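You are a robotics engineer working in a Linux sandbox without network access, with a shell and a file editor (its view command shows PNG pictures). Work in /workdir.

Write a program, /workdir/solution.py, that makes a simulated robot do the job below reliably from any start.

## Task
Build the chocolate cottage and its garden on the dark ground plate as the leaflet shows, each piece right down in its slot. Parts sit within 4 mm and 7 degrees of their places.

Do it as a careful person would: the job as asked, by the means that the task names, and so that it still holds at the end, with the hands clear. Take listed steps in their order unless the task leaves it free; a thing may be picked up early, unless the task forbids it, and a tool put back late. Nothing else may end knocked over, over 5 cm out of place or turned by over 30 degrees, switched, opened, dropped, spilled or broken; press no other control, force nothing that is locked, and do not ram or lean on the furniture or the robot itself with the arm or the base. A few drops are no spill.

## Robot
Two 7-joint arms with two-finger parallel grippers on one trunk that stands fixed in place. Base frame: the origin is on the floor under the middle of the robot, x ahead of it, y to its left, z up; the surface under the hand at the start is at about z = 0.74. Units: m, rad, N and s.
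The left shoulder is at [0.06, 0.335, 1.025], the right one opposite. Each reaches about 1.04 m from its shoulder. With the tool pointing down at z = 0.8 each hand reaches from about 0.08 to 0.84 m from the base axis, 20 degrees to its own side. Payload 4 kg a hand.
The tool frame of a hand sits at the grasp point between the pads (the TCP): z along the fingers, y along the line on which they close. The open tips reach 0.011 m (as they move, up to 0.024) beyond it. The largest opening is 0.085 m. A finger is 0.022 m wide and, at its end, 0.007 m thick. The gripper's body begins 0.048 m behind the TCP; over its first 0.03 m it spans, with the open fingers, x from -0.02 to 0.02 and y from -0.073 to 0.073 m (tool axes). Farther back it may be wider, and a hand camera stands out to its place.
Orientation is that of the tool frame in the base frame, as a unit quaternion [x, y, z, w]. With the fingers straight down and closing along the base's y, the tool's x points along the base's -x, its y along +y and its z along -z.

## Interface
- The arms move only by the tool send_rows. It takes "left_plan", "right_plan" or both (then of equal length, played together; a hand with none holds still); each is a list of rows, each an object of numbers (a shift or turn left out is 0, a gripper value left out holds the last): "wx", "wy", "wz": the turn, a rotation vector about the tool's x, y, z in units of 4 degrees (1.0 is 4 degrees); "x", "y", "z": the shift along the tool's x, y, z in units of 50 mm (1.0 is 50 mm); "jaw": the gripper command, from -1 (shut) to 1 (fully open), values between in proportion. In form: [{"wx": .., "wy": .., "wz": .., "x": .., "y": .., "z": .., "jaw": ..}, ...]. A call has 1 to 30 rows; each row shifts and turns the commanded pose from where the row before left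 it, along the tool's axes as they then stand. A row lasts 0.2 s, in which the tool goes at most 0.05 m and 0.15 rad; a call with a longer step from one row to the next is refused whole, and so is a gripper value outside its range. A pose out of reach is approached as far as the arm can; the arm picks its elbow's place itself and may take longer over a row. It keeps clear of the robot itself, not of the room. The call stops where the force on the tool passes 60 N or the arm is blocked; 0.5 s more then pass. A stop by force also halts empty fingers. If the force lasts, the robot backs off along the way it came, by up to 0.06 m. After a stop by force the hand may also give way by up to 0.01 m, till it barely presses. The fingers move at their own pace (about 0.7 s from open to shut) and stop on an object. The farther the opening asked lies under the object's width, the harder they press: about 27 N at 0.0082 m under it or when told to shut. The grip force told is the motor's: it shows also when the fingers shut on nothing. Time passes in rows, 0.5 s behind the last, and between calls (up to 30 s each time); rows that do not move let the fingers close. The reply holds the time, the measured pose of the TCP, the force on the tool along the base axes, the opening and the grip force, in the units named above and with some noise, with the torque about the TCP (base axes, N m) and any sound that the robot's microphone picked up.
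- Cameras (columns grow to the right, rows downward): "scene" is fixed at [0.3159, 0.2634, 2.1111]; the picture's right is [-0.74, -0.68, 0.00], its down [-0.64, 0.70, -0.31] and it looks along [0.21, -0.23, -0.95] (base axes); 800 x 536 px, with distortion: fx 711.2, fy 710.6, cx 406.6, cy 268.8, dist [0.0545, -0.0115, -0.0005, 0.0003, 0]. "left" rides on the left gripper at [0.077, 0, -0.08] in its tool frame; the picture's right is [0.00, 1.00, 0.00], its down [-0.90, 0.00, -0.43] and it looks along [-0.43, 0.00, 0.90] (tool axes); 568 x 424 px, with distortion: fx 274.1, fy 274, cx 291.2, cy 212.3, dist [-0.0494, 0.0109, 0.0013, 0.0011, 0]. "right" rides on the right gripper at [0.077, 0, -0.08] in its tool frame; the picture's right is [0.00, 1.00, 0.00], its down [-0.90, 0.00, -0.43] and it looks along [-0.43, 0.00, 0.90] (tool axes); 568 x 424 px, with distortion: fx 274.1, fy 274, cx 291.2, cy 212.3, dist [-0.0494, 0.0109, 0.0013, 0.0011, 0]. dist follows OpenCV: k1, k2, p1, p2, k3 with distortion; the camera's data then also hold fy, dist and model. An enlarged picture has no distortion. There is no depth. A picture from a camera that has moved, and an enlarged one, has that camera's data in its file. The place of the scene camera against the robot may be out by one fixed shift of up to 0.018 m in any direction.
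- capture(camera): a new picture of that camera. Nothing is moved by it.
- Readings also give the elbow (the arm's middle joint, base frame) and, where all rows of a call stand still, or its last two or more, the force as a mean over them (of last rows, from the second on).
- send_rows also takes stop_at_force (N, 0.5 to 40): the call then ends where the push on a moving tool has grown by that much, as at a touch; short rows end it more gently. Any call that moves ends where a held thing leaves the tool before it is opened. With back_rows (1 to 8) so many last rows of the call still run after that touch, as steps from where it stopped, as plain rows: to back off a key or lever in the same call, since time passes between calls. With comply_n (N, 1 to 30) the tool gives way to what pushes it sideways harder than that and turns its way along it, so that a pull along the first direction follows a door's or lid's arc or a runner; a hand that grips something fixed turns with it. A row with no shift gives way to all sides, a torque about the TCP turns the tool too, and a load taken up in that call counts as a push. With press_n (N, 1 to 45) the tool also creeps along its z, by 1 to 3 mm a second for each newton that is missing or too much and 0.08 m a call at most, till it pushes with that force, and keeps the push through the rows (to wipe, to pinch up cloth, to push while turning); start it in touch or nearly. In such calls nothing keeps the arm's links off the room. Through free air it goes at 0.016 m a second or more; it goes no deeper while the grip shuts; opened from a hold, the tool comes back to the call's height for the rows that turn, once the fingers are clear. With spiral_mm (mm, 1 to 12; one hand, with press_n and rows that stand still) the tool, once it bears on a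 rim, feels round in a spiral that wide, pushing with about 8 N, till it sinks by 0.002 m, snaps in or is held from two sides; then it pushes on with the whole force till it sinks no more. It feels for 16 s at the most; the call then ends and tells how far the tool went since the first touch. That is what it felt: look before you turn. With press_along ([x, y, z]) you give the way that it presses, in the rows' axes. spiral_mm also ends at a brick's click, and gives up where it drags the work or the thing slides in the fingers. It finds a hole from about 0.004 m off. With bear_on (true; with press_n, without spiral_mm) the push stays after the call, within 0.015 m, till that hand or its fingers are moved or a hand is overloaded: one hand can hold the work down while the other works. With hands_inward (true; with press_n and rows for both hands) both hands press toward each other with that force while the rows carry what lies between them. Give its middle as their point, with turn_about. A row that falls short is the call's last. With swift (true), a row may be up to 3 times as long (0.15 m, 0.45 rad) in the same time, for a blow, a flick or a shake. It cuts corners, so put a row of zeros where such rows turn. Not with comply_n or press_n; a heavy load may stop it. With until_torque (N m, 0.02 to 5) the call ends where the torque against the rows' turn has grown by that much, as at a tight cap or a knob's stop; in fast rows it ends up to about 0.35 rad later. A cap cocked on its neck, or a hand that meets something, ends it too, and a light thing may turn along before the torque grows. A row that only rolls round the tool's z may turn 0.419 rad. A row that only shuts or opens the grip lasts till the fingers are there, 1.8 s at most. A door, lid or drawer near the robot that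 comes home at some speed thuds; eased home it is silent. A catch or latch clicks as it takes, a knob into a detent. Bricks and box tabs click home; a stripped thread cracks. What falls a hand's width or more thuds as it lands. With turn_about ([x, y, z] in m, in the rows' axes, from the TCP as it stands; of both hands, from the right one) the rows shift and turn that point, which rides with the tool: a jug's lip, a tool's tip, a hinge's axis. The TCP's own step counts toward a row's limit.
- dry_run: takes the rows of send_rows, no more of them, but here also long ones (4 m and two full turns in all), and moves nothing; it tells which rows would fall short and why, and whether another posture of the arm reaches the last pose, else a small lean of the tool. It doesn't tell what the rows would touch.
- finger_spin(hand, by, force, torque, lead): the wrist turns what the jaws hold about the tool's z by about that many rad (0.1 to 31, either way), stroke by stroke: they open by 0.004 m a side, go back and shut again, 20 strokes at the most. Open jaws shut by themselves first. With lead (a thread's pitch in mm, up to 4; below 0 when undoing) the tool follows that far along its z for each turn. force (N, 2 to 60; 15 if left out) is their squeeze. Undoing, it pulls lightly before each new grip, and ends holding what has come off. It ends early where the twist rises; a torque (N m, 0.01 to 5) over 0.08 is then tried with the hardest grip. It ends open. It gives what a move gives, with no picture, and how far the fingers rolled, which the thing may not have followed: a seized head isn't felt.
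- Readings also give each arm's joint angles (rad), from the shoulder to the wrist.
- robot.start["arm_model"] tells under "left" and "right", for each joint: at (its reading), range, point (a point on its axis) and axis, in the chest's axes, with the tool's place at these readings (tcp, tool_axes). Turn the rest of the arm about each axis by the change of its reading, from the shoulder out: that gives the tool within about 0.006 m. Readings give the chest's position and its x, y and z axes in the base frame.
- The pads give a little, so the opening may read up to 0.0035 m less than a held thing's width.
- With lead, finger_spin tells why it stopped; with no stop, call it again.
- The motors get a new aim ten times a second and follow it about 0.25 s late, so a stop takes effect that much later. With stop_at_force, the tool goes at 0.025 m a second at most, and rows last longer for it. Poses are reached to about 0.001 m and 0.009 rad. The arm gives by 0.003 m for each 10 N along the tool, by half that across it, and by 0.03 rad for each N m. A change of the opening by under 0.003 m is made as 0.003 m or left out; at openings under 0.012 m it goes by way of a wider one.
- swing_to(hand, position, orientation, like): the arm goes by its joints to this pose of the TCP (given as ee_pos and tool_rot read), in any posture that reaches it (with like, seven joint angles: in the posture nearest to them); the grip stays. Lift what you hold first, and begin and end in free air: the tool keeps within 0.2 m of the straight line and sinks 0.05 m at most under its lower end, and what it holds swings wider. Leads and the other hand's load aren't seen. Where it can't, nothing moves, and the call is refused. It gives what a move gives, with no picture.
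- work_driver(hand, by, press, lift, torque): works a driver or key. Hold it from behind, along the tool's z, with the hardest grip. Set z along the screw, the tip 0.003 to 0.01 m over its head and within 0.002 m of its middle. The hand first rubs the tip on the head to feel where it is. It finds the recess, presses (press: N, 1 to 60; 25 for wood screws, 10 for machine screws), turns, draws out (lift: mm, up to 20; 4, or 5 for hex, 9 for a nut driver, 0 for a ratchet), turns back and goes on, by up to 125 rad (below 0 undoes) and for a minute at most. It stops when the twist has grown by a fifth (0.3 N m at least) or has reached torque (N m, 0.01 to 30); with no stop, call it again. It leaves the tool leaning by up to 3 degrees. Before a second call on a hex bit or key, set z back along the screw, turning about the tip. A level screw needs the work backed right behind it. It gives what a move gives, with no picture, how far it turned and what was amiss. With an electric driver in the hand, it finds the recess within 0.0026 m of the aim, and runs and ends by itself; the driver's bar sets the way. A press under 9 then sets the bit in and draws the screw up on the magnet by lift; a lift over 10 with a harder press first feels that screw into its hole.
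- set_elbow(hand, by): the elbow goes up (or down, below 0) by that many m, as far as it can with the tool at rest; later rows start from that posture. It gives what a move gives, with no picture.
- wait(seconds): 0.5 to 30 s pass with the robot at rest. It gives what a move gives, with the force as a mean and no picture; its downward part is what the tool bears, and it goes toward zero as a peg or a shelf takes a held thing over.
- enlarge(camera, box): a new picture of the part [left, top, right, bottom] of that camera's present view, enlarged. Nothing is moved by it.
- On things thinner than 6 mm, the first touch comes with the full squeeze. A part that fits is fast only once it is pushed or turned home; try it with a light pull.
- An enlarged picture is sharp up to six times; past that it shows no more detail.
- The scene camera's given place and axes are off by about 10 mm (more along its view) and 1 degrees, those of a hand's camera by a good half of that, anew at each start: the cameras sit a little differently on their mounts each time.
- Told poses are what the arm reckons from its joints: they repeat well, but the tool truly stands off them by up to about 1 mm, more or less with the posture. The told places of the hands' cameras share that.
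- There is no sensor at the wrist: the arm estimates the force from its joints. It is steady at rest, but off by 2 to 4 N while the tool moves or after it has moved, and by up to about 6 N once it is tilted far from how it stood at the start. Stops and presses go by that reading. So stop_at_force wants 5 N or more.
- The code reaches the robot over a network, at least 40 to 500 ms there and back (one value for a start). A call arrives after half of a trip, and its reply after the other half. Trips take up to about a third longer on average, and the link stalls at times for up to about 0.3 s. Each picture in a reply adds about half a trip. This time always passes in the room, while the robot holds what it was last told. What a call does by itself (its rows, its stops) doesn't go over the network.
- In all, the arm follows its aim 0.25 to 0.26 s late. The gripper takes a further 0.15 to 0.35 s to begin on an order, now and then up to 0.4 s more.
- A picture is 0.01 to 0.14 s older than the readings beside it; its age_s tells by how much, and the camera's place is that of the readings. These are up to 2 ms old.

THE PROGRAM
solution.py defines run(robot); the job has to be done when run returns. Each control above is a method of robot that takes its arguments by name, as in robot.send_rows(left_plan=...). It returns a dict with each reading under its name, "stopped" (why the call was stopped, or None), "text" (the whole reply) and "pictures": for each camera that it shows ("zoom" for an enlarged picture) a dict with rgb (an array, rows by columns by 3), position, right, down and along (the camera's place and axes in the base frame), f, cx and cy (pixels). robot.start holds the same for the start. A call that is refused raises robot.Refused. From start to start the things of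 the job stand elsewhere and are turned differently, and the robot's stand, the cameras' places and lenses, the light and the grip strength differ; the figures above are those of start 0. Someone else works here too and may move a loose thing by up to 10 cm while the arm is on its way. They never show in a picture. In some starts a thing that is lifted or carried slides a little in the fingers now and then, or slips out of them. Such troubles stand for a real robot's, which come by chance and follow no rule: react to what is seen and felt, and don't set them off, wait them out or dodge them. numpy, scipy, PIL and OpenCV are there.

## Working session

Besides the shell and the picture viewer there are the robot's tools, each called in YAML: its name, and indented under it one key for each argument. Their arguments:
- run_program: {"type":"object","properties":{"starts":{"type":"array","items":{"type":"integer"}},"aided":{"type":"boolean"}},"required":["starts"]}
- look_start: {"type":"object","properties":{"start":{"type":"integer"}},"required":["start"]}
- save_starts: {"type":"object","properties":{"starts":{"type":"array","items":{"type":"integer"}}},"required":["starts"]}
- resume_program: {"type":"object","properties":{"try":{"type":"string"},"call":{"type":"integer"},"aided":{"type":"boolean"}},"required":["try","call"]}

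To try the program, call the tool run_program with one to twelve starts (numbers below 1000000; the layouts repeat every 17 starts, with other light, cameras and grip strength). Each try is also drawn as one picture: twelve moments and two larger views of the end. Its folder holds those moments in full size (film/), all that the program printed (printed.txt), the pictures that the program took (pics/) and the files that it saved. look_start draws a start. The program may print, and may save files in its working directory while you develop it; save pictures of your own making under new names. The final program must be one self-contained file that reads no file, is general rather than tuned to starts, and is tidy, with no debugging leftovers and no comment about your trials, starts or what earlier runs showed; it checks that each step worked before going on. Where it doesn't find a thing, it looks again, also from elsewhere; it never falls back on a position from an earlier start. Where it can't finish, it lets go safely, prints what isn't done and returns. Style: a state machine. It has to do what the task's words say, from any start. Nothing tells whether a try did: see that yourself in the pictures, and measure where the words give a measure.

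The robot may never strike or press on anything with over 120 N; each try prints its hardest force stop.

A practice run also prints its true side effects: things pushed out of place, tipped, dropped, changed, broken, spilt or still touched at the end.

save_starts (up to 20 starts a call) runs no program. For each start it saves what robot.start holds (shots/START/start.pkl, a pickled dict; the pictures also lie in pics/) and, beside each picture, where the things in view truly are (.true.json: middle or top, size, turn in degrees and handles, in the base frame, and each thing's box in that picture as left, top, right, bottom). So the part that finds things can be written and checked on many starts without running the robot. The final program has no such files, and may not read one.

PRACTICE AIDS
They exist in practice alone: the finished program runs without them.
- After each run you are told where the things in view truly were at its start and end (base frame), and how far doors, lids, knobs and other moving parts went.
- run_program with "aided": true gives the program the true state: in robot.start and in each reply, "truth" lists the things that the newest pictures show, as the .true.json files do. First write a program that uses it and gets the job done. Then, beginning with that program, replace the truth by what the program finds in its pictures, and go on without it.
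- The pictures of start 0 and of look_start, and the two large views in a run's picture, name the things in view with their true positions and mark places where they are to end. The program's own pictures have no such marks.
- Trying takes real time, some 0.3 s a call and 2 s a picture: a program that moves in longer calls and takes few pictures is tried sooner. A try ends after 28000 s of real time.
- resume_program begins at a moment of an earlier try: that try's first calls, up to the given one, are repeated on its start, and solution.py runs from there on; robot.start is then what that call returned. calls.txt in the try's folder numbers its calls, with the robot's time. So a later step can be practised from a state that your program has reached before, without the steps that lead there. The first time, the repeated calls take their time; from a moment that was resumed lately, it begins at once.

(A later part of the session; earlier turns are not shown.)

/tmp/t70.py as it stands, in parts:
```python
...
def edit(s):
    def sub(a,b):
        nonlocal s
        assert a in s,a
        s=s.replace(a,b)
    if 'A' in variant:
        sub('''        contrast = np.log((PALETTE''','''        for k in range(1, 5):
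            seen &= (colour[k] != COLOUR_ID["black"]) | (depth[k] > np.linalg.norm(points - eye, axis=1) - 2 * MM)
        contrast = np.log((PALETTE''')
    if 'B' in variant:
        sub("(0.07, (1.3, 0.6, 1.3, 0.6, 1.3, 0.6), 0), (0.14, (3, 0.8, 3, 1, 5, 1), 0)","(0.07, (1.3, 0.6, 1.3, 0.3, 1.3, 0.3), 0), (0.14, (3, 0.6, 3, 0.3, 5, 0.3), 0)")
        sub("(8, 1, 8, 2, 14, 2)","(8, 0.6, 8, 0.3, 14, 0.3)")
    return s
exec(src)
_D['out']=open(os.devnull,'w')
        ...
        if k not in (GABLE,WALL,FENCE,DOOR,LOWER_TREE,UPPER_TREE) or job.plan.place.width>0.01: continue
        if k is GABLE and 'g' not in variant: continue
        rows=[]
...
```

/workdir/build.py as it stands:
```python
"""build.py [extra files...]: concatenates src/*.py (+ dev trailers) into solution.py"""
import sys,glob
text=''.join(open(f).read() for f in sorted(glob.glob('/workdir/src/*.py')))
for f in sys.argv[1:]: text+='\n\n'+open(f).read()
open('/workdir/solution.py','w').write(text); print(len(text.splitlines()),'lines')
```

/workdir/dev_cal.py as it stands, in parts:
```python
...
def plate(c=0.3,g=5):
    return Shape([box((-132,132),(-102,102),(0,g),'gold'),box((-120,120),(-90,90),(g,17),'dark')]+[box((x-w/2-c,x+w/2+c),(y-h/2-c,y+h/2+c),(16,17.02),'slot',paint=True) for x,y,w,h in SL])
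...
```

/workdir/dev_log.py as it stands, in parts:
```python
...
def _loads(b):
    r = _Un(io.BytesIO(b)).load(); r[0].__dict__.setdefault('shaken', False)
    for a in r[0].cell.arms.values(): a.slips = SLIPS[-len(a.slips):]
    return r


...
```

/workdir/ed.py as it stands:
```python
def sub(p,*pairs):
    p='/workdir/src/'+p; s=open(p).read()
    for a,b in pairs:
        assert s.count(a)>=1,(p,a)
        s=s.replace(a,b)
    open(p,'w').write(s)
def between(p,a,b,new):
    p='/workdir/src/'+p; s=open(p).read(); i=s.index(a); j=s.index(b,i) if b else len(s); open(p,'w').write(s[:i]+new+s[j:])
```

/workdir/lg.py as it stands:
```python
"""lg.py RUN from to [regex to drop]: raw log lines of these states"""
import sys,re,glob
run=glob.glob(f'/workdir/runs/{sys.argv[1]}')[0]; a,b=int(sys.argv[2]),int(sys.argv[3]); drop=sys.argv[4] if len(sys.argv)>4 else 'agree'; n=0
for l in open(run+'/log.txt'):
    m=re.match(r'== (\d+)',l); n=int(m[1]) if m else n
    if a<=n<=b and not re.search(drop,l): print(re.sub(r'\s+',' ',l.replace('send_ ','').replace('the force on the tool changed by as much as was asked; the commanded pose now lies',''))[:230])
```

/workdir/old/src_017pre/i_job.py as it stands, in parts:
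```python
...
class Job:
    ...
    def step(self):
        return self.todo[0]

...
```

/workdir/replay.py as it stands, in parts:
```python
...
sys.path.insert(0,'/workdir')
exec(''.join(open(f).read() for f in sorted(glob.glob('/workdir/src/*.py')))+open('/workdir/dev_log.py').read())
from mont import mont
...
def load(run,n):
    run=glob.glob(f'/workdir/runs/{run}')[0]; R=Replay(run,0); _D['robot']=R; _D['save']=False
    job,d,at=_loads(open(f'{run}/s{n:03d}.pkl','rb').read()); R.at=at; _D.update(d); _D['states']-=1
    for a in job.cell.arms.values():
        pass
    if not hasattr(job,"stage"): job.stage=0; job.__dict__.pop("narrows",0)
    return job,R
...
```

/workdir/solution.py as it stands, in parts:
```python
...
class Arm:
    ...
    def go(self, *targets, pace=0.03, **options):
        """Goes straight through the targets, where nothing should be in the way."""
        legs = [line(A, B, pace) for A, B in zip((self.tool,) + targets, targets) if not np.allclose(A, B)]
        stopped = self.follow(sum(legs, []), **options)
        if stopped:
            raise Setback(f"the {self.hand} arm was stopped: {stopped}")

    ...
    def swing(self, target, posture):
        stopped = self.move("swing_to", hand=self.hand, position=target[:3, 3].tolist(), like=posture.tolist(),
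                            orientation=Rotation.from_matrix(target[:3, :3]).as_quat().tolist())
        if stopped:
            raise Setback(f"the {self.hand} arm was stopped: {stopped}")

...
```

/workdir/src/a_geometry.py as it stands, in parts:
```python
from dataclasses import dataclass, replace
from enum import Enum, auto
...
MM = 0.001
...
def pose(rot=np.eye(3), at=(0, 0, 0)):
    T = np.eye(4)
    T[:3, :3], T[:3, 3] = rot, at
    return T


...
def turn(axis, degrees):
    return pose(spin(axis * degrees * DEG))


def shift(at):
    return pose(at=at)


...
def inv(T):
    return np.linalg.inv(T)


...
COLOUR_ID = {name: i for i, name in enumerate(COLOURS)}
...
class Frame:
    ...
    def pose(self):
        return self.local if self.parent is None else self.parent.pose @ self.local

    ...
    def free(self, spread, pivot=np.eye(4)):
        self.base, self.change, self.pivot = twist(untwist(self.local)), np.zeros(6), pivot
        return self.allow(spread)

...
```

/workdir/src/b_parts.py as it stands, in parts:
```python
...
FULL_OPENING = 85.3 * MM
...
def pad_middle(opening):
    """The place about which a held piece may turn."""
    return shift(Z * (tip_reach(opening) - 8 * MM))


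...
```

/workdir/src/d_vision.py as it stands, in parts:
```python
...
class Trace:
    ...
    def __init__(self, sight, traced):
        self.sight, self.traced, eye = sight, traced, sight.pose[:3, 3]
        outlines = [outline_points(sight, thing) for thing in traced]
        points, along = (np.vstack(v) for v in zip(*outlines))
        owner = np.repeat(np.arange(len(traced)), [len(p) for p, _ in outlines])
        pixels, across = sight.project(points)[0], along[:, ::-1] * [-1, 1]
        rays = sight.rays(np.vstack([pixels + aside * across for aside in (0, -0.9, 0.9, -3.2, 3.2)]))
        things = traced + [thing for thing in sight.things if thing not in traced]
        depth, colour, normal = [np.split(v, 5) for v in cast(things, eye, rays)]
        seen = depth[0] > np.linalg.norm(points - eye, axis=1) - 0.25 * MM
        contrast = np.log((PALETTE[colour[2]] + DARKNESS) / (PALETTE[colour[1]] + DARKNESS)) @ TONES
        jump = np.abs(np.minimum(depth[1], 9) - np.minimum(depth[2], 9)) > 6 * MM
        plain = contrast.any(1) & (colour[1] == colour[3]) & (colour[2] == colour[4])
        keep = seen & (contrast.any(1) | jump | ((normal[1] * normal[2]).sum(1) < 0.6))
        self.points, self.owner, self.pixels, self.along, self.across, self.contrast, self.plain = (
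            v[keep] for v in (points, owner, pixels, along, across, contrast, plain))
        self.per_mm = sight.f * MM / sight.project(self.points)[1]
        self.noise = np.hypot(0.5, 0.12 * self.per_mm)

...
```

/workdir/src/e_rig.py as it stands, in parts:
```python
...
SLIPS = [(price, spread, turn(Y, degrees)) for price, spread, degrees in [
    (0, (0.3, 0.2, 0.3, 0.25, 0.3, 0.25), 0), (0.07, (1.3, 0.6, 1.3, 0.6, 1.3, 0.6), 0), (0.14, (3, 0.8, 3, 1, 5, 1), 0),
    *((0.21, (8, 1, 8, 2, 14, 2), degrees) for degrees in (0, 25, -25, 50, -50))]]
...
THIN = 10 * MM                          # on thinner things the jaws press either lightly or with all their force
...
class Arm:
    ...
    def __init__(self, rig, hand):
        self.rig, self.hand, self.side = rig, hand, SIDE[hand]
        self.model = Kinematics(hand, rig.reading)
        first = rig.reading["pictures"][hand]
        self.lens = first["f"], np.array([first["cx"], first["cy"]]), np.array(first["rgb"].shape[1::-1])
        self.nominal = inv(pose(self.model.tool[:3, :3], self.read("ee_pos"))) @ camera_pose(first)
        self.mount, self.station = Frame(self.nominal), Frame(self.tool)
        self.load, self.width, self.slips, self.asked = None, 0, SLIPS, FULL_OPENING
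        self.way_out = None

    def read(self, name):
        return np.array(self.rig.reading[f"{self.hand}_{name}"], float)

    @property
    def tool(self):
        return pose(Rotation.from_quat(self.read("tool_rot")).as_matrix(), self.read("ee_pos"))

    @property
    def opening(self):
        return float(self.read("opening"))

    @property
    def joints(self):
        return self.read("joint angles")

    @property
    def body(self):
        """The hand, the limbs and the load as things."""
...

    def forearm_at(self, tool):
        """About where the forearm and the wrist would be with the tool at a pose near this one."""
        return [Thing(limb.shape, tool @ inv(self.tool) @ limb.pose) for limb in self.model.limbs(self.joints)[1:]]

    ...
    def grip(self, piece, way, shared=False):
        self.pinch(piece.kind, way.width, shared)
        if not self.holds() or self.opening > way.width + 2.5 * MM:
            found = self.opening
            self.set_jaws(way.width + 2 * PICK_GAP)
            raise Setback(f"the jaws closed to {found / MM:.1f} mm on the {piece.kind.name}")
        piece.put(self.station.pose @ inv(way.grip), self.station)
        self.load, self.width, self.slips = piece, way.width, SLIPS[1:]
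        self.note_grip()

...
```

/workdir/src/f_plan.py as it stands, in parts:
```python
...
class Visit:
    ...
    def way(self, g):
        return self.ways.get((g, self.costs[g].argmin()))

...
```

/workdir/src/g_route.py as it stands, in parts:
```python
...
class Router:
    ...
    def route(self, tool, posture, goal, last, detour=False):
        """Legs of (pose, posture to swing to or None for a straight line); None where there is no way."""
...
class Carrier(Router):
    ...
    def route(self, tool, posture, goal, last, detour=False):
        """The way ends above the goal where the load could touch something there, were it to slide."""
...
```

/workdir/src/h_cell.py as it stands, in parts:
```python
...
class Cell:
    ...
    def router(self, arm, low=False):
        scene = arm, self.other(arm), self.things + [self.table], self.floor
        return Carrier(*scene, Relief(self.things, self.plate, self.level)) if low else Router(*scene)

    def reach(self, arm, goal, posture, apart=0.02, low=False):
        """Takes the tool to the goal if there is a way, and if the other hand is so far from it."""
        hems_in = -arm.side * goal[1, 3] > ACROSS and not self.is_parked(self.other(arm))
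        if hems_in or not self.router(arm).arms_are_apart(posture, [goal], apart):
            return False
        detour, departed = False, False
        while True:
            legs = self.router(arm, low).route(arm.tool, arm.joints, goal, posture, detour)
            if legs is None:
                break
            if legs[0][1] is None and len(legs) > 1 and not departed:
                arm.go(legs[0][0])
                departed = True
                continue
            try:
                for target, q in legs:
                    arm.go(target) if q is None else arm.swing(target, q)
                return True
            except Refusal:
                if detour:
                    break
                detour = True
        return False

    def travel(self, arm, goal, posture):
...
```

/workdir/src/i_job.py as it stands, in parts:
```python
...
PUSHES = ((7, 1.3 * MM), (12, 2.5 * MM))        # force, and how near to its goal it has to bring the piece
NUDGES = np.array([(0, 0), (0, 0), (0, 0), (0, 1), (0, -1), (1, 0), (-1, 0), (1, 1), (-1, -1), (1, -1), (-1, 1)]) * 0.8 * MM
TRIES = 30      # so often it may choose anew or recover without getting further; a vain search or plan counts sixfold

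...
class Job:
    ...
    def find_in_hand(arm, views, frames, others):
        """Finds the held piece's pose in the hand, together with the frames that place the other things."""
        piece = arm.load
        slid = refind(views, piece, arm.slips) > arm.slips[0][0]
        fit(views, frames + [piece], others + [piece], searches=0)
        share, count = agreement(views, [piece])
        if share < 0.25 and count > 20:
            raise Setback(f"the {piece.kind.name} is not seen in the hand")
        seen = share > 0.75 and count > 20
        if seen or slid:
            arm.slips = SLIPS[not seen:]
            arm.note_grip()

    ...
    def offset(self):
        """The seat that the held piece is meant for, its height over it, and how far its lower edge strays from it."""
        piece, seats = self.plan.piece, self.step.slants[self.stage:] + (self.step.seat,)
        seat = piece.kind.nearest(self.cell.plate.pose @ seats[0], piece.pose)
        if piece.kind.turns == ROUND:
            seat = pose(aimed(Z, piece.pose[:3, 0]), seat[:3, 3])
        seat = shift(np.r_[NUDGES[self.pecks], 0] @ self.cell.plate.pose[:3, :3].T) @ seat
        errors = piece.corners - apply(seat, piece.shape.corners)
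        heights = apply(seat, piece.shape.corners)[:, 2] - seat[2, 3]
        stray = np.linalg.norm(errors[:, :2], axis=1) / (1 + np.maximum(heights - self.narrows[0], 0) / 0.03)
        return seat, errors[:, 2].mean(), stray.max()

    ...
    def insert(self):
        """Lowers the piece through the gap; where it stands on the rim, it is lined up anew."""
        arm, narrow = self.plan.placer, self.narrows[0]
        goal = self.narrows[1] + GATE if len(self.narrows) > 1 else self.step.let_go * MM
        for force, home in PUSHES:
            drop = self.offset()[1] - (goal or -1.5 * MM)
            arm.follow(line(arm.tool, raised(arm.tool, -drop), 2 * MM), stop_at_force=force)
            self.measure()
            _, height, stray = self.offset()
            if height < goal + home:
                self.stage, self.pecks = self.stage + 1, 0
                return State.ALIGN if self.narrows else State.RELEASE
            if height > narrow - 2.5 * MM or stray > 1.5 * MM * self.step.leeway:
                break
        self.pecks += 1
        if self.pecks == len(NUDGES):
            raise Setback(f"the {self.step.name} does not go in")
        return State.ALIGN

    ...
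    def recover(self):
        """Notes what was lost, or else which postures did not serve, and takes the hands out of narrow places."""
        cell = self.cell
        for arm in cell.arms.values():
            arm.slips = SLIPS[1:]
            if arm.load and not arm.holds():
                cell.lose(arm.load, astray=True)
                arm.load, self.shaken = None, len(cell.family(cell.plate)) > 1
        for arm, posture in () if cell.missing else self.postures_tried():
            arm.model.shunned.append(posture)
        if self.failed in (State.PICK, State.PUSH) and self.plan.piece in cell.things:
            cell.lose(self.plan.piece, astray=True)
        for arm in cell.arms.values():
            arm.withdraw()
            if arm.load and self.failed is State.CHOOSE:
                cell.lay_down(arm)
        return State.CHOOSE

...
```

```bash
cd /workdir; export OMP_NUM_THREADS=1; sed -i "s/        if k is GABLE and 'g' not in variant: continue/        if k is GABLE and 'g' not in variant or st[i-1][1]=='CHOOSE': continue/" /tmp/t70.py; timeout 200 python3 /tmp/t70.py AB '029_start64' > /tmp/a1.txt 2>&1 & timeout 200 python3 /tmp/t70.py B '029_start64' > /tmp/a0.txt 2>&1; wait; cut -c5- /tmp/a0.txt; echo; cut -c5- /tmp/a1.txt; python3 - <<'EOF'
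import pickle,numpy as np
np.set_printoptions(precision=2,suppress=True,linewidth=200)
for v in ('A','AB'):
  for r in pickle.load(open(f'/tmp/t70_{v}_029_start64.pkl','rb')):
    if r[1]==151: print(v); print(r[4][:7])
EOF
```

```text
start64 21 right wall RELEASE 10 last off [ 0.27  0.64  0.01  0.24 -0.03] inhand y wx wz first [-0.32  0.12 -0.01] last [-0.09  0.76  0.03]
start64 44 left wall RELEASE 10 last off [ 0.18  0.13 -0.23 -0.19 -0.05] inhand y wx wz first [-0.38  0.11 -0.03] last [-0.31 -0.58 -0.02]
start64 115 lower tree half RELEASE 3 last off [-0.48 -0.11 -0.77 -0.6   0.18] inhand y wx wz first [ 0.49 -0.22 -0.47] last [ 0.27  0.11 -0.32]
start64 131 upper tree half RELEASE 9 last off [-0.26  0.19 -0.11  0.14 -0.17] inhand y wx wz first [-0.38  0.3   0.09] last [-0.57  0.33  0.19]
start64 151 left fence RECOVER 12 last off [-0.32 -0.16 11.33  0.05 -2.05] inhand y wx wz first [-0.46  0.01  0.05] last [-0.29  0.01 -0.31]

start64 21 right wall RELEASE 10 last off [ 0.18  0.56 -0.03  0.22 -0.15] inhand y wx wz first [-0.25  0.12 -0.  ] last [-0.17  0.73  0.15]
start64 44 left wall RELEASE 10 last off [ 0.16  0.21 -0.26 -0.16 -0.01] inhand y wx wz first [-0.37  0.12 -0.04] last [-0.25 -0.6  -0.07]
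start64 115 lower tree half RELEASE 3 last off [-1.27 -0.89 -0.19 -0.83  0.19] inhand y wx wz first [-0.35  0.12 -0.07] last [-0.35  0.22 -0.19]
start64 131 upper tree half RELEASE 9 last off [-0.27  0.19 -0.11  0.14 -0.16] inhand y wx wz first [-0.38  0.29  0.09] last [-0.57  0.33  0.18]
start64 151 left fence RECOVER 12 last off [-0.32 -0.21 11.36 -0.   -2.13] inhand y wx wz first [-0.38  0.01 -0.05] last [-0.32  0.04 -0.23]
A
[[ -0.54   1.35 121.39  -0.04   0.43   0.31  -0.87  -0.34  -0.63   0.04  -0.07  -0.17]
 [ -0.5   -1.07  11.44   0.06   0.12  -2.43  -0.76  -0.35  -0.55   0.03  -0.04  -0.19]
 [ -0.68  -0.89   9.15   0.09   0.17  -2.38  -0.72  -0.33  -0.53   0.01   0.02  -0.19]
 [ -0.49  -1.18  11.14  -0.31  -0.13  -1.85  -0.67  -0.31  -0.48   0.03   0.06  -0.22]
 [ -0.69  -0.91   9.    -0.27  -0.08  -1.84  -0.69  -0.31  -0.48   0.01   0.1   -0.23]
 [ -0.94  -0.88  11.1    0.13   0.25  -1.82  -0.84  -0.31  -0.6   -0.01   0.09  -0.26]
 [  0.31  -0.32  12.05  -0.26  -0.06  -2.35  -0.72  -0.34  -0.46   0.02   0.14  -0.27]]
AB
[[ -0.53   1.32 121.39  -0.05   0.42   0.19  -0.87  -0.38  -0.64   0.01  -0.08  -0.05]
 [ -0.5   -1.1   11.45   0.06   0.1   -2.54  -0.75  -0.39  -0.56   0.01  -0.05  -0.08]
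 [ -0.68  -0.92   9.16   0.09   0.16  -2.49  -0.7   -0.37  -0.54  -0.01   0.    -0.09]
 [ -0.49  -1.21  11.16  -0.31  -0.15  -1.94  -0.66  -0.34  -0.5    0.01   0.04  -0.12]
 [ -0.69  -0.94   9.01  -0.28  -0.09  -1.93  -0.67  -0.34  -0.5   -0.01   0.08  -0.14]
 [ -0.95  -0.91  11.11   0.12   0.24  -1.91  -0.82  -0.34  -0.6   -0.03   0.08  -0.18]
 [  0.3   -0.35  12.06  -0.26  -0.07  -2.43  -0.71  -0.37  -0.47  -0.     0.12  -0.19]]
```

```bash
cd /workdir; export OMP_NUM_THREADS=1; python3 - <<'EOF'
s=open('/tmp/t70.py').read()
s=s.replace("    return s\n","""    if 'C' in variant:
        sub('''        self.load.free(np.zeros(6), inv(self.load.local) @ pad_middle(self.width))''','''        lean = self.load.change * (0, 0, 0, 1, 0, 1)
        self.load.change = self.load.change - lean
        self.load.free(np.zeros(6), inv(self.load.local) @ pad_middle(self.width))
        self.load.change = lean''')
    return s
""")
open('/tmp/t70.py','w').write(s)
EOF
timeout 560 python3 /tmp/t70.py AB '029_start[56][891234]' > /tmp/a1.txt 2>&1 & timeout 560 python3 /tmp/t70.py ABC '029_start[56][891234]' > /tmp/a0.txt 2>&1; wait; paste <(cut -c10- /tmp/a1.txt | sed 's/inhand y wx wz first//; s/last off//; s/RELEASE//') <(sed 's/.*last off//; s/inhand.*last//' /tmp/a0.txt) | tr -s ' '
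```

```text
58 21 right wall 12 [ 0.03 -0.41 -0.17 -0.35 -0.28] [-0.37 0.05 -0.09] last [-0.35 0.33 0.02]	 [ 0.02 -0.14 -0.15 -0.06 -0.38] [-0.43 0.03 -0.03]
58 35 left wall 9 [-0.2 0.51 -0.02 0.14 0.02] [-0.31 0.17 -0.04] last [-0.33 0.36 -0.16]	 [-0.16 0.25 0.01 -0.17 -0.17] [-0.46 0. -0.06]
58 118 lower tree half 3 [ 0.44 -0.15 -0.47 0.29 -0.23] [-1.22 0.04 -0.1 ] last [-1.28 -0.03 -0.2 ]	 [ 0.44 -0.24 -0.46 0.21 -0.35] [-1.31 -0.02 -0.05]
58 134 upper tree half 8 [-0.01 0.13 -0.02 -0.03 -0.38] [-1.14 -0.22 -0.36] last [-1.06 -0.36 -0.58]	 [-0.02 0.57 0. 0.37 -0.71] [-1.25 -0.18 -0.09]
58 154 left fence 3 [-0. -0.34 0.41 0.08 -0.22] [-1.14 0.01 -0.1 ] last [-1.18 0.03 -0.15]	 [ 0.01 -0.37 0.39 0.08 -0.35] [-1.22 -0.01 -0.03]
58 162 right fence 4 [ 0.13 0.18 0.35 -0.15 -0.01] [-1.06 -0.03 -0.23] last [-1.12 0.03 -0.32]	 [ 0.15 0.13 0.37 -0.17 -0.3 ] [-1.25 -0.02 -0.04]
59 21 right wall 9 [-0.44 0.06 -0.2 0.02 -0.11] [0.42 0.02 0.04] last [ 0.33 -0.04 0.16]	 [-0.38 0.16 -0.18 0.1 -0. ] [ 0.35 -0.05 0.03]
59 35 left wall 10 [-0.57 -0.07 0.02 -0.14 0.06] [0.39 0.05 0.07] last [0.41 0.1 0.1 ]	 [-0.51 0.09 0.04 0.01 0.06] [ 0.38 -0.03 0.03]
59 111 lower tree half 3 [-0.1 0.65 -0.37 0.31 -0.67] [ 0.67 0.05 -0.19] last [ 0.65 0.05 -0.39]	 [-0.07 0.42 -0.35 0.12 -0.94] [ 0.65 0. -0.07]
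59 127 upper tree half 5 [-0.62 -0.08 -0.11 0.41 0.04] [0.56 0.02 0.08] last [0.71 0.12 0.16]	 [-0.63 -0.14 -0.12 0.37 0.08] [0.74 0.1 0.11]
59 147 left fence 4 [ 0.09 -0.01 0.44 -0.07 -0.16] [ 0.92 0.06 -0.07] last [ 0.82 -0.02 -0.18]	 [ 0.08 -0.08 0.44 -0.13 -0.3 ] [ 0.79 -0.01 -0.03]
59 155 right fence 4 [-0.23 0.3 0.96 -0.04 -0.04] [ 0.81 -0.01 0.04] last [ 0.72 -0.16 -0.05]	 [-0.22 0.24 0.96 -0.17 -0.03] [ 0.75 -0.03 -0.03]
61 21 right wall 11 [-0.34 0.14 -0.1 -0.26 -0.02] [ 1.47 0.08 -0.02] last [1.6 0.09 0.08]	 [-0.32 0.25 -0.08 -0.15 -0.01] [1.57 0. 0.02]
61 35 left wall 11 [-0.57 -0.33 -0.11 -0.11 0.03] [1.46 0.13 0.11] last [ 1.37 0.17 -0.03]	 [-0.55 -0.18 -0.11 0.07 -0.08] [ 1.29 -0.03 0.03]
61 106 lower tree half 4 [ 0.32 0.43 -0.78 0.17 -2.18] [ 1.87 -0.2 0.04] last [ 2.08 -0.27 -0.04]	 [ 0.26 0.29 -0.78 -0.02 -2.03] [ 2.22 -0.04 -0.07]
61 122 upper tree half 6 [-0.1 -0.04 0.08 -0.08 0.41] [1. 0.02 0.12] last [1.19 0.01 0.28]	 [ 0.16 -0.13 -0.16 -0.03 0.44] [1.31 0.09 0.11]
61 142 left fence 4 [-0.43 0.04 0.62 -0.14 0.06] [ 1.49 -0.02 0.08] last [1.55 0.03 0.01]	 [-0.44 0.05 0.62 -0.11 0.09] [ 1.53 0. -0.03]
61 150 right fence RECOVER 1 [ -0.83 0.35 131.06 -0.13 -0.31] [ 1.49 -0.06 0.06] last [ 1.49 -0.06 0.06]	 [ -0.83 0.35 131.06 -0.13 -0.31] [ 1.48 -0.06 0.06]
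61 160 right fence 3 [0.1 0.22 0.28 0.28 0.3 ] [ 1.53 -0.13 0.07] last [ 1.44 -0.11 0. ]	 [0.08 0.19 0.28 0.22 0.38] [ 1.48 -0.01 -0.04]
62 22 right wall 12 [-0.18 -0.14 7.12 0.03 -0.05] [ 0.17 0.08 -0.02] last [0.18 0.32 0.11]	 [-0.23 0.15 7.17 0.32 -0.11] [0.13 0.04 0.02]
62 48 left wall 8 [-0. -0.29 0.07 -0.05 -0.04] [ 0.17 0.09 -0.15] last [ 0.17 0.15 -0.17]	 [ 0.03 -0.32 0.09 -0.14 -0.22] [ 0.08 0.01 -0.01]
62 119 lower tree half 3 [ 0.43 0.31 -0.23 -0.03 0.1 ] [-0.23 -0.04 -0.23] last [-0.34 -0.01 -0.42]	 [ 0.45 0.07 -0.22 -0.23 -0.18] [-0.35 0.02 -0.08]
62 135 upper tree half 8 [-0.17 0.32 -0.2 0.35 -0.1 ] [-0.69 -0.1 -0.17] last [-0.88 -0.23 -0.35]	 [-0.15 0.4 -0.27 0.6 -0.32] [-0.81 -0.13 -0.03]
62 155 left fence 3 [ 0.1 -0.05 0.39 -0.19 0.07] [-0.83 -0.02 -0.07] last [-0.87 -0.04 -0.12]	 [ 0.1 -0.07 0.39 -0.21 -0.02] [-0.88 -0.04 -0.02]
62 163 right fence 3 [-0.48 0.23 0.76 -0.33 0.2 ] [-0.82 -0.02 -0.12] last [-0.92 0.02 -0.2 ]	 [-0.47 0.21 0.76 -0.35 0.03] [-0.98 -0. -0.03]
63 21 right wall 11 [-0.1 0.52 -0.1 0.06 0.03] [-0.12 0. -0.09] last [-0.07 0.14 -0.07]	 [-0.13 0.62 -0.08 0.18 -0.07] [-0.11 -0.01 -0.05]
63 35 left wall 12 [-0.3 0. -0.05 0.22 -0.07] [-0.02 -0.04 0.04] last [-0.05 -0.01 0.05]	 [-0.29 0.08 -0.05 0.3 -0.02] [-0.07 -0.07 -0.02]
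63 106 lower tree half 4 [-0.47 0.21 -0.22 0.2 0.07] [ 0.45 0.15 -0.05] last [ 0.49 0.41 -0.14]	 [-0.4 0.36 -0.24 0.33 -0.16] [ 0.4 0.19 -0. ]
63 122 upper tree half 7 [ 0.28 0.08 -0.17 0.14 0.27] [ 0.16 -0.07 0. ] last [ 0.21 -0.1 0.2 ]	 [ 0.26 0.26 -0.12 0.26 0.43] [0.23 0.09 0.13]
63 142 left fence 7 [ 0.12 0.11 0.46 0.29 -0.1 ] [0.44 0.01 0.03] last [0.4 0.19 0.11]	 [ 0.11 0.23 0.45 0.5 -0.04] [ 0.37 0. -0.01]
63 154 right fence 3 [ 0.14 0.15 0.54 -0.01 0.07] [0.42 0. 0.03] last [ 0.36 0.03 -0.01]	 [0.15 0.17 0.54 0.04 0.05] [ 0.35 -0.02 -0.01]
64 21 right wall 10 [ 0.18 0.56 -0.03 0.22 -0.15] [-0.25 0.12 -0. ] last [-0.17 0.73 0.15]	 [ 0.26 1.18 0.01 0.89 -0.28] [-0.34 0.07 -0. ]
64 44 left wall 10 [ 0.16 0.21 -0.26 -0.16 -0.01] [-0.37 0.12 -0.04] last [-0.25 -0.6 -0.07]	 [ 0.08 0.07 -0.4 -0.65 0.15] [ 0.19 -0.08 -0.09]
64 115 lower tree half 3 [-1.27 -0.89 -0.19 -0.83 0.19] [-0.35 0.12 -0.07] last [-0.35 0.22 -0.19]	 [-1.26 -0.86 -0.2 -0.79 -0.01] [-0.43 0.05 -0.07]
64 131 upper tree half 9 [-0.27 0.19 -0.11 0.14 -0.16] [-0.38 0.29 0.09] last [-0.57 0.33 0.18]	 [-0.23 -0.06 -0.1 -0.15 -0.16] [-0.61 0.08 0.03]
64 151 left fence RECOVER 12 [-0.32 -0.21 11.36 -0. -2.13] [-0.38 0.01 -0.05] last [-0.32 0.04 -0.23]	 [-0.32 -0.26 11.4 -0.03 -2.32] [-0.37 0.02 -0.03]
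```

```bash
cd /workdir; export OMP_NUM_THREADS=1; python3 - <<'EOF'
from ed import *
sub('d_vision.py',('''        seen = depth[0] > np.linalg.norm(points - eye, axis=1) - 0.25 * MM
''','''        ahead = np.linalg.norm(points - eye, axis=1) - np.array(depth)
        by_a_hand = ((np.array(colour) == COLOUR_ID["black"]) & (ahead > 2 * MM)).any(0)      # its outline could pass for the edge
        seen = (ahead[0] < 0.25 * MM) & ~by_a_hand
'''))
sub('e_rig.py',('''self.load, self.width, self.slips, self.asked = None, 0, SLIPS, FULL_OPENING''','''self.load, self.width, self.load_seen, self.asked = None, 0, False, FULL_OPENING'''),
('''self.load, self.width, self.slips = piece, way.width, SLIPS[1:]''','''self.load, self.width, self.load_seen = piece, way.width, False'''),
('''    def forearm_at(self, tool):''','''    @property
    def slips(self):
        """Doubts about the load's place; a thin piece can only slide and turn in the plane of the pads."""
        most = (np.inf, 0.6, np.inf, 0.3, np.inf, 0.3) if self.width < THIN else np.inf
        return [(price, np.minimum(spread, most), guess) for price, spread, guess in SLIPS[not self.load_seen:]]

    def forearm_at(self, tool):'''))
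sub('i_job.py',('''            arm.slips = SLIPS[not seen:]
''','''            arm.load_seen = seen
'''),('''            arm.slips = SLIPS[1:]
''','''            arm.load_seen = False
'''),('''if height > narrow - 2.5 * MM or''','''if height > narrow - 0.9 * MM * self.step.leeway or'''))
s=open('dev_log.py').read()
s=s.replace("a.slips = SLIPS[-len(a.slips):]","a.__dict__.setdefault('load_seen', len(a.__dict__.pop('slips', ())) == len(SLIPS))")
open('dev_log.py','w').write(s)
EOF
grep -n '"black"' src/*.py | grep -v "b_parts" ; python3 lg.py 029_start64 115 119 | cut -c1-200; python3 replay.py 029_start64 115 3 2>&1 | cut -c1-200 | grep -v send_ | tail -30; ls v/o*.png
```

```text
src/a_geometry.py:101:    "green": (72, 102, 61), "red": (170, 55, 53), "wafer": (170, 136, 81), "black": (26, 27, 27),
src/d_vision.py:80:        by_a_hand = ((np.array(colour) == COLOUR_ID["black"]) & (ahead > 2 * MM)).any(0)      # its outline could pass for the edge
src/d_vision2.py:6:SHADES = [COLOUR_ID[name] for name in ("dark", "milk", "black", "slot")]
src/d_vision2.py:64:    known = np.isin(draw(view, view.things), colours + shades + [COLOUR_ID["black"], COLOUR_ID["robot"]])
src/d_vision3.py:19:        plain = ~np.isin(expected, [COLOUR_ID["black"], COLOUR_ID["robot"]])
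== 115 CARRY [lower tree half] call 625 t 1189 cpu 206 
 626 swing l n0 [ 399.5 400.1 1019.9] F [-2. -0. 1.] open 85.3 0.1 t 1192 dq 0.08 
 627 swing r n0 [ 681.8 -333.6 933.2] F [-2. -0. 0.] open 5.7 6.8 t 1194 dq 0.00 
 628 swing r n0 [ 699. -277.8 974.3] F [-1. -1. -0.] open 5.7 6.9 t 1195 dq 0.01 
 629 swing r n0 [ 714.1 -163.5 974.4] F [-1. -1. 1.] open 5.7 7.1 t 1196 dq 0.00 
 630 swing r n0 [729.2 7.3 975.2] F [-2. -2. 0.] open 5.7 6.9 t 1199 dq 0.01 
 631 r n1 [729.5 9.2 956.3] F [-2. -2. -1.] open 5.7 6.9 t 1199 
 632 swing l n0 [683.9 105.3 893.6] F [-2. -2. 4.] open 85.3 0.1 t 1203 dq 0.07 
 633 l n1 [683.7 105.7 891.8] F [-2. -2. 4.] open 85.3 0.1 t 1204 
 MEASURE h 127.4 stray 1.47 off [ 0.18 1.25 127.43 0.86 -0.59 0.88] inhand [-0.87 0.17 -0.42 -0.27 -1. -1.14] plate [699.91 -61.96 -94.29] 
== 116 ALIGN [lower tree half] call 635 t 1204 cpu 209 
 636 r n1 [729.2 8.9 955.6] F [-2. 0. -1.] open 5.7 6.8 t 1208 
 637 r n29 [730. 7.9 838.5] F [-1. -0. 2.] open 5.7 7.1 t 1214 
 638 r n1 [729. 7.6 840. ] F [-1. -0. 0.] open 5.7 6.8 t 1215 
 MEASURE h 11.2 stray 0.57 off [-0.26 -0.37 11.25 -0.54 0.65 0.59] inhand [-1.44 0.28 0.25 0.34 -0.53 -0.67] plate [699.66 -61.8 -94.32] 
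== 117 INSERT [lower tree half] call 640 t 1215 cpu 210 
 641 r n7 [729.2 8.1 827.9] F [-1. -1. 4.] open 5.7 6.4 t 1218 
 MEASURE h -0.7 stray 0.63 off [-0.56 -0.06 -0.71 -0.49 0.57 0.7 ] inhand [-1.41 0.26 0.24 0.4 -0.63 -0.77] plate [699.74 -61.73 -94.33] 
== 118 RELEASE [lower tree half] call 643 t 1218 cpu 211 
 644 r n1 jaw [729.2 7.8 826.8] F [-2. -1. 0.] open 12.7 0.0 t 1221 
 645 r n4 [729.3 8. 847.1] F [-2. -0. -1.] open 12.7 0.1 t 1222 
 646 r n4 [728.1 7.9 956. ] F [-2. 0. -0.] open 12.7 0.1 t 1224 
== 119 CHECK [toadstool hat] call 646 t 1224 cpu 211 
 647 r n1 jaw [728.5 7.7 956. ] F [-2. -0. 0.] open 85.3 0.1 t 1225 
 AT lower tree half [731. 22.6 791.2] yaw -94.1 tilt 0.1 
 SEAT lower tree half [-0.19 -0.29 -0.12 0.04 -0.08 0.23] 
== 115 CARRY [lower tree half] call 625 t 0 cpu 0
   626 swing l n0  [ 399.5  400.1 1019.9] F [-2. -0.  1.] open 85.3 0.1 t 1192  dq 0.08
   627 swing r n0  [ 681.8 -333.6  933.2] F [-2. -0.  0.] open 5.7 6.8 t 1194  dq 0.00
   628 swing r n0  [ 699.  -277.8  974.3] F [-1. -1. -0.] open 5.7 6.9 t 1195  dq 0.01
   629 swing r n0  [ 714.1 -163.5  974.4] F [-1. -1.  1.] open 5.7 7.1 t 1196  dq 0.00
   630 swing r n0  [729.2   7.3 975.2] F [-2. -2.  0.] open 5.7 6.9 t 1199  dq 0.01
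   632 swing l n0  [683.9 105.3 893.6] F [-2. -2.  4.] open 85.3 0.1 t 1203  dq 0.07
      agree ground plate 0.92 n293 pic185 [ 0.2 -0.1 -0.2  0.   0.   0. ] [-0.2  0.2 -0.2  0.  -0.  -0. ]
      agree lower tree half 1.00 n45 pic185
      agree lower tree half 1.00 n45 pic185
    MEASURE h 127.4 stray 1.40 off [ -1.27  -0.44 127.42  -0.22   0.32   0.46] inhand [-1.09 -0.35 -0.1   0.12 -0.07 -0.07] plate [699.68 -61.94 -94.34]
== 116 ALIGN [lower tree half] call 635 t 1204 cpu 2
      agree ground plate 0.98 n342 pic187 [ 0.4 -0.2 -0.7  0.1  0.1 -0. ] [-0.3  0.1 -0.3  0.  -0.   0. ]
      agree lower tree half 1.00 n48 pic187
      agree lower tree half 1.00 n48 pic187
    MEASURE h 11.8 stray 1.54 off [-0.94 -1.19 11.86 -0.86  1.09  0.12] inhand [-1.13 -0.37 -0.04  0.18 -0.07 -0.12] plate [699.49 -61.79 -94.35]
      agree ground plate 0.98 n340 pic189 [ 0.3 -0.2 -0.7  0.1  0.  -0. ] [-0.3  0.1 -0.3  0.  -0.   0. ]
      agree lower tree half 1.00 n41 pic189
      agree lower tree half 0.98 n42 pic189
    MEASURE h -0.2 stray 1.58 off [-1.27 -0.89 -0.19 -0.83  1.    0.19] inhand [-1.1  -0.35 -0.02  0.22 -0.18 -0.19] plate [699.59 -61.74 -94.35]
  SETBACK the lower tree half slipped out of the right hand
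ENDED Setback('the lower tree half slipped out of the right hand')
18 overlays
v/o0.png
v/o1.png
v/o2.png
v/o3.png
v/o4.png
```

View /workdir/v/o2.png

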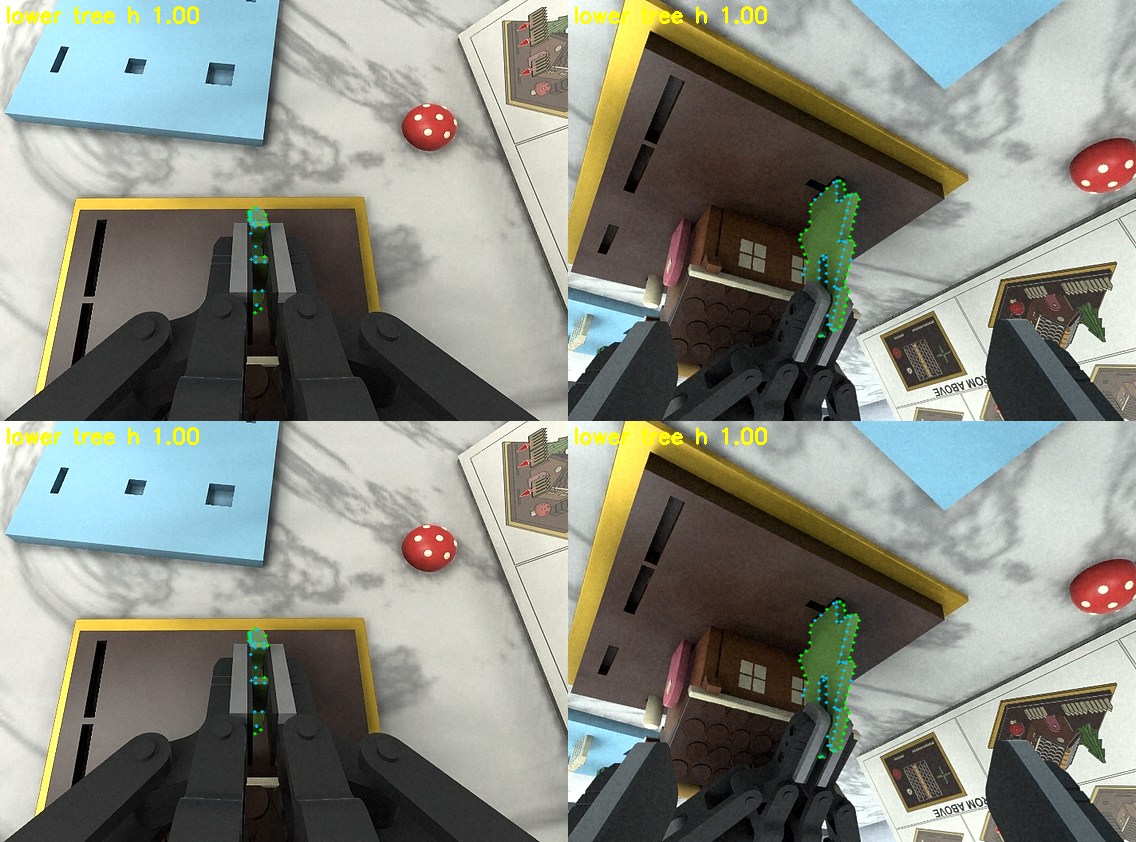

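```bash
cd /workdir; python3 - <<'EOF'
from ed import *
sub('i_job.py',('''NUDGES = np.array([(0, 0), (0, 0), (0, 0), (0, 1), (0, -1), (1, 0), (-1, 0), (1, 1), (-1, -1), (1, -1), (-1, 1)]) * 0.8 * MM
''','''NUDGES = 0.8 * np.array([                       # mm along the plate's x and y and degrees, by which it is aimed aside in turn
    (0, 0, 0), (0, 0, 0), (0, 0, 0), (0, 1, 0), (0, -1, 0), (1, 0, 0), (-1, 0, 0), (0, 0, 2), (0, 0, -2),
    (1, 1, 0), (-1, -1, 0), (1, -1, 0), (-1, 1, 0), (0, 2, 0), (0, -2, 0), (2, 0, 0), (-2, 0, 0)])
'''),('''        seat = shift(np.r_[NUDGES[self.pecks], 0] @ self.cell.plate.pose[:3, :3].T) @ seat
''','''        x, y, degrees = NUDGES[self.pecks]
        seat = shift(self.cell.plate.pose[:3, :2] @ (x, y) * MM) @ seat @ turn(Z, degrees)
'''))
sub('h_cell.py',('''        detour, departed = False, False
        while True:
            legs = self.router(arm, low).route(arm.tool, arm.joints, goal, posture, detour)
            if legs is None:
                break
            if legs[0][1] is None and len(legs) > 1 and not departed:
                arm.go(legs[0][0])
                departed = True
                continue
            try:
                for target, q in legs:
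                    arm.go(target) if q is None else arm.swing(target, q)
                return True
            except Refusal:
                if detour:
                    break
                detour = True
        return False
''','''        for detour in (False, True):
            legs = self.router(arm, low).route(arm.tool, arm.joints, goal, posture, detour)
            if legs and len(legs) > 1 and legs[0][1] is None:       # after a straight start, the joints are read anew
                arm.go(legs[0][0])
                legs = self.router(arm, low).route(arm.tool, arm.joints, goal, posture, detour)
            if legs is None:
                return False
            with suppress(Refusal):
                for target, q in legs:
                    arm.go(target) if q is None else arm.swing(target, q)
                return True
        return False
'''))
sub('a_geometry.py',('from dataclasses','from contextlib import suppress\nfrom dataclasses'))
EOF
python3 build.py; python3 - <<'EOF'
import ast,re,collections
s=open('/workdir/solution.py').read(); t=ast.parse(s)
words=collections.Counter(re.findall(r'[A-Za-z_]\w*',re.sub(r'""".*?"""|#.*?\n','\n',s,flags=re.S)))
names=set()
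for n in ast.walk(t):
    if isinstance(n,(ast.FunctionDef,ast.ClassDef)): names.add(n.name)
    if isinstance(n,ast.Name) and isinstance(n.ctx,ast.Store): names.add(n.id)
    if isinstance(n,ast.Attribute) and isinstance(n.ctx,ast.Store): names.add(n.attr)
    if isinstance(n,ast.alias): names.add(n.asname or n.name)
    if isinstance(n,ast.arg): names.add(n.arg)
print([n for n in names if words[n]<2])
for f in ast.walk(t):
    if isinstance(f,ast.FunctionDef):
        st={n.id for n in ast.walk(f) if isinstance(n,ast.Name) and isinstance(n.ctx,ast.Store)}|{a.arg for a in f.args.args}
        ld={n.id for n in ast.walk(f) if isinstance(n,ast.Name) and isinstance(n.ctx,ast.Load)}
        if st-ld-{'_','self'}: print(f.name,st-ld-{'_','self'})
L=[len(l) for l in s.splitlines()]; print(len(L),[(w,sum(l>w for l in L)) for w in (120,125,130,135,140)])
EOF
cat src/g_route.py
```

```text
2767 lines
['check', 'hand_over', 'locate', 'align', 'choose', 'recover', 'insert', 'release', 'survey', 'inspect', 'give_up', 'carry']
2767 [(120, 85), (125, 52), (130, 22), (135, 10), (140, 1)]


# ---------------------------------------------------------------- ways through the air

CARRY_ROOM = 0.025      # between a carried piece, however it may come to hang, and what lies under it


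class Relief:
    """For each square centimetre of the bench, how high things stand near it and how much harm a fall there may do."""

    def __init__(self, things, plate, level):
        self.level, size = level, np.add(self.cells(BENCH[1]), 1)
        heights, crowd = np.full(size, level), np.zeros(size)
        for thing in things:
            points = apply(thing.pose, thing.shape.skin)
            np.maximum.at(heights, self.cells(points), points[:, 2])
            np.maximum.at(crowd, self.cells(points), bool(thing.kind.pinches) * (1 if thing.parent is plate else 0.3))
        front = min(thing.corners[:, 0].min() for thing in things if not thing.kind.pinches)
        ahead = BENCH[0, 0] + 0.01 * np.arange(size[0])[:, None]
        self.heights = maximum_filter(heights, 5)
        self.harms = gaussian_filter(maximum_filter(crowd, 5), 3) + 10 * np.maximum(ahead - 0.76, 0)
        self.harms += np.interp(ahead - front, (-0.12, -0.02, 0.03, 0.08, 0.13), (5, 3, 1, 0.25, 0))

    @staticmethod
    def cells(points):
        return tuple(np.rint((np.clip(points[..., k], *BENCH[:, k]) - BENCH[0, k]) / 0.01).astype(int) for k in (0, 1))

    def room(self, clouds):
        """How far each cloud of points stays above the things."""
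        return (clouds[..., 2] - self.heights[self.cells(clouds)]).min(-1)

    def harm(self, points):
        return self.harms[self.cells(points)]


class Router:
    """Ways for one arm that keep clear of the things and the other arm; swings keep above a floor as well."""

    LEDGES = ((0, 0), (0, 0.05), (0.05, 0.05), (0.02, 0.13), (0.11, 0.11))      # higher, and nearer to the shoulder

    def __init__(self, arm, other, things, floor):
        self.model, self.outline, self.envelope, self.floor = arm.model, arm.outline, arm.envelope, floor
        self.other = other.body
        self.things = things + self.other

    def line_is_clear(self, A, B):
        room = clearance(self.outline, [A] + line(A, B, 0.015, 0.08), self.things, 12 * MM)
        return room.min() > min(room[0], room[-1], 11 * MM) - MM

    def arms_are_apart(self, postures, tools, least=0.02):
        return (distances(self.model.bones(postures), self.other, 0.08).min() > 0.07
                and clearance(self.outline, tools, self.other, 0.03).min() > least)

    def is_high(self, cloud):
        return cloud[..., 2].min() > self.floor - 0.008

    def swing_is_clear(self, a, b):
        postures = np.linspace(a, b, 3 + int(np.abs(b - a).max() / 0.07))
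        tools = self.model.forward(postures)[0]
        places, cloud = tools[:, :3, 3], swept(self.envelope, tools)
        sinks = min(places[0, 2], places[-1, 2]) - places[:, 2].min()
        strays = cdist(places, np.linspace(places[0], places[-1], 20)).min(1).max()
        bulges = cloud[..., 0].max() - max(cloud[[0, -1], :, 0].max(), 0.8)
        return (sinks < 0.04 and strays < 0.17 and bulges < 0.025 and self.is_high(cloud)
                and cloud[..., 0].min() > 0.17 and self.arms_are_apart(postures, tools))

    def ledges(self, tool, posture):
        """Poses, with postures, in a straight line from this one, at which a swing may begin or end."""
        lack = max(self.floor - apply(tool, self.envelope)[:, 2].min(), 0)
        homeward, found = unit((self.model.shoulder - tool[:3, 3]) * (1, 1, 0)), []
        for higher, nearer in self.LEDGES:
            ledge = shift(Z * (lack + higher) + homeward * nearer) @ tool
            if not lack + higher + nearer:
                found.append((tool, posture))
            elif self.model.spare_reach(ledge) > 0.012 and self.line_is_clear(tool, ledge):
                found += [(ledge, q) for q in self.model.solve(ledge, posture)]
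        return found

    def swings(self, postures, halvings):
        """The postures by which the arm swings through these, where need be with a stop halfway; or None."""
        stops = []
        for a, b in zip(postures, postures[1:]):
            part = [b] if self.swing_is_clear(a, b) else None
            if halvings and not part:
                tools = self.model.forward([a, (a + b) / 2, b])[0]
                half = pose(tools[1, :3, :3], tools[::2, :3, 3].mean(0))
                half = raised(half, max(self.floor + 0.02 - apply(half, self.envelope)[:, 2].min(), 0))
                for q in self.model.solve(half, (a + b) / 2):
                    part = self.swings([a, q, b], halvings - 1) if np.isfinite(self.model.strain(q)[0]) else None
            if not part:
                return None
            stops += part
        return stops

    def route(self, tool, posture, goal, last, detour=False):
        """Legs of (pose, posture to swing to or None for a straight line); None where there is no way."""
        if np.abs(last - posture).max() < 0.35 and self.line_is_clear(tool, goal):
            return [(goal, None)]
        pairs = sorted(product(self.ledges(tool, posture), self.ledges(goal, last)),
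                       key=lambda pair: gap(tool, pair[0][0])[0] + gap(goal, pair[1][0])[0])
        for by_rest, halvings in [(False, 0), (False, 2), (True, 2)][2 * detour:]:
            for (out, a), (back, b) in pairs:
                stops = self.swings([a] + [self.model.rest((a[6] + b[6]) / 2)] * by_rest + [b], halvings)
                if stops:
                    swings = [(self.model.forward(q)[0][0], q) for q in stops[:-1]] + [(back, b)]
                    return [(out, None)] * (out is not tool) + swings + [(goal, None)] * (back is not goal)
        return None


class Carrier(Router):
    """Ways in short swings that keep a load low, and over places where a fall would do little harm."""

    def __init__(self, arm, other, things, floor, relief):
        super().__init__(arm, other, things, floor)
        self.relief, self.middle = relief, apply(arm.load.local, arm.load.shape.middle)

    def is_high(self, cloud):
        return self.relief.room(cloud).min() > CARRY_ROOM - 0.012

    def route(self, tool, posture, goal, last, detour=False):
        """The way ends above the goal where the load could touch something there, were it to slide."""
        start, end = apply(np.array([tool, goal]), self.middle)
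        count = 1 + detour + round(max(np.linalg.norm(end - start) / 0.13, np.abs(last - posture).max()))
        share = np.linspace(0, 1, 4 * count + 1)[:, None]
        seeds = posture + (last - posture) * share
        turned = self.model.forward(seeds)[0]
        bends = product(np.arange(-0.12, 0.13, 0.04), np.arange(-0.12, 0.13, 0.04), [0]) if count > 1 else [(0, 0, 0)]
        tracks = [start + (end - start) * share + 4 * share * (1 - share) * bend for bend in bends]
        tracks.sort(key=lambda track: self.relief.harm(track).mean() + 2 * np.linalg.norm(np.diff(track, axis=0), axis=1).sum())
        for track, extra in product(tracks[:20], (0, 0.04)):
            tools = turned.copy()
            tools[:, :3, 3] += track - apply(turned, self.middle)
            needed = tools[:, 2, 3] + CARRY_ROOM - self.relief.room(swept(self.envelope, tools))
            stops = tools[::4].copy()
            stops[:, 2, 3] = maximum_filter(needed, 9)[::4] + extra
            stops[[0, -1], 2, 3] = np.maximum(stops[[0, -1], 2, 3], tools[[0, -1], 2, 3])
            postures = self.model.solve(stops, seeds[::4])
            if (len(postures) == len(stops) and np.isfinite(self.model.strain(postures[1:])).all()
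                    and all(self.swing_is_clear(*ends) for ends in zip(postures, postures[1:]))):
                arrival = raised(goal, max(needed[-1] - goal[2, 3], 0))
                return ([(stops[0], None)] * bool(stops[0, 2, 3] > tool[2, 3] + 4 * MM) + list(zip(stops[1:], postures[1:]))
                        + [(arrival, None)] * bool(stops[-1, 2, 3] > arrival[2, 3] + MM))
        return None


def lookout(arm, focus, distance, elevation, azimuth, roll=0):
    """The tool pose from which the camera looks at the focus; the azimuth counts from the robot to the arm's side."""
    toward = turn(Z, -arm.side * azimuth) @ turn(Y, elevation) @ shift(-distance * X) @ pose(np.c_[Y, Z, X])
    return shift(focus) @ toward @ turn(Z, roll) @ inv(arm.mount.local)
```

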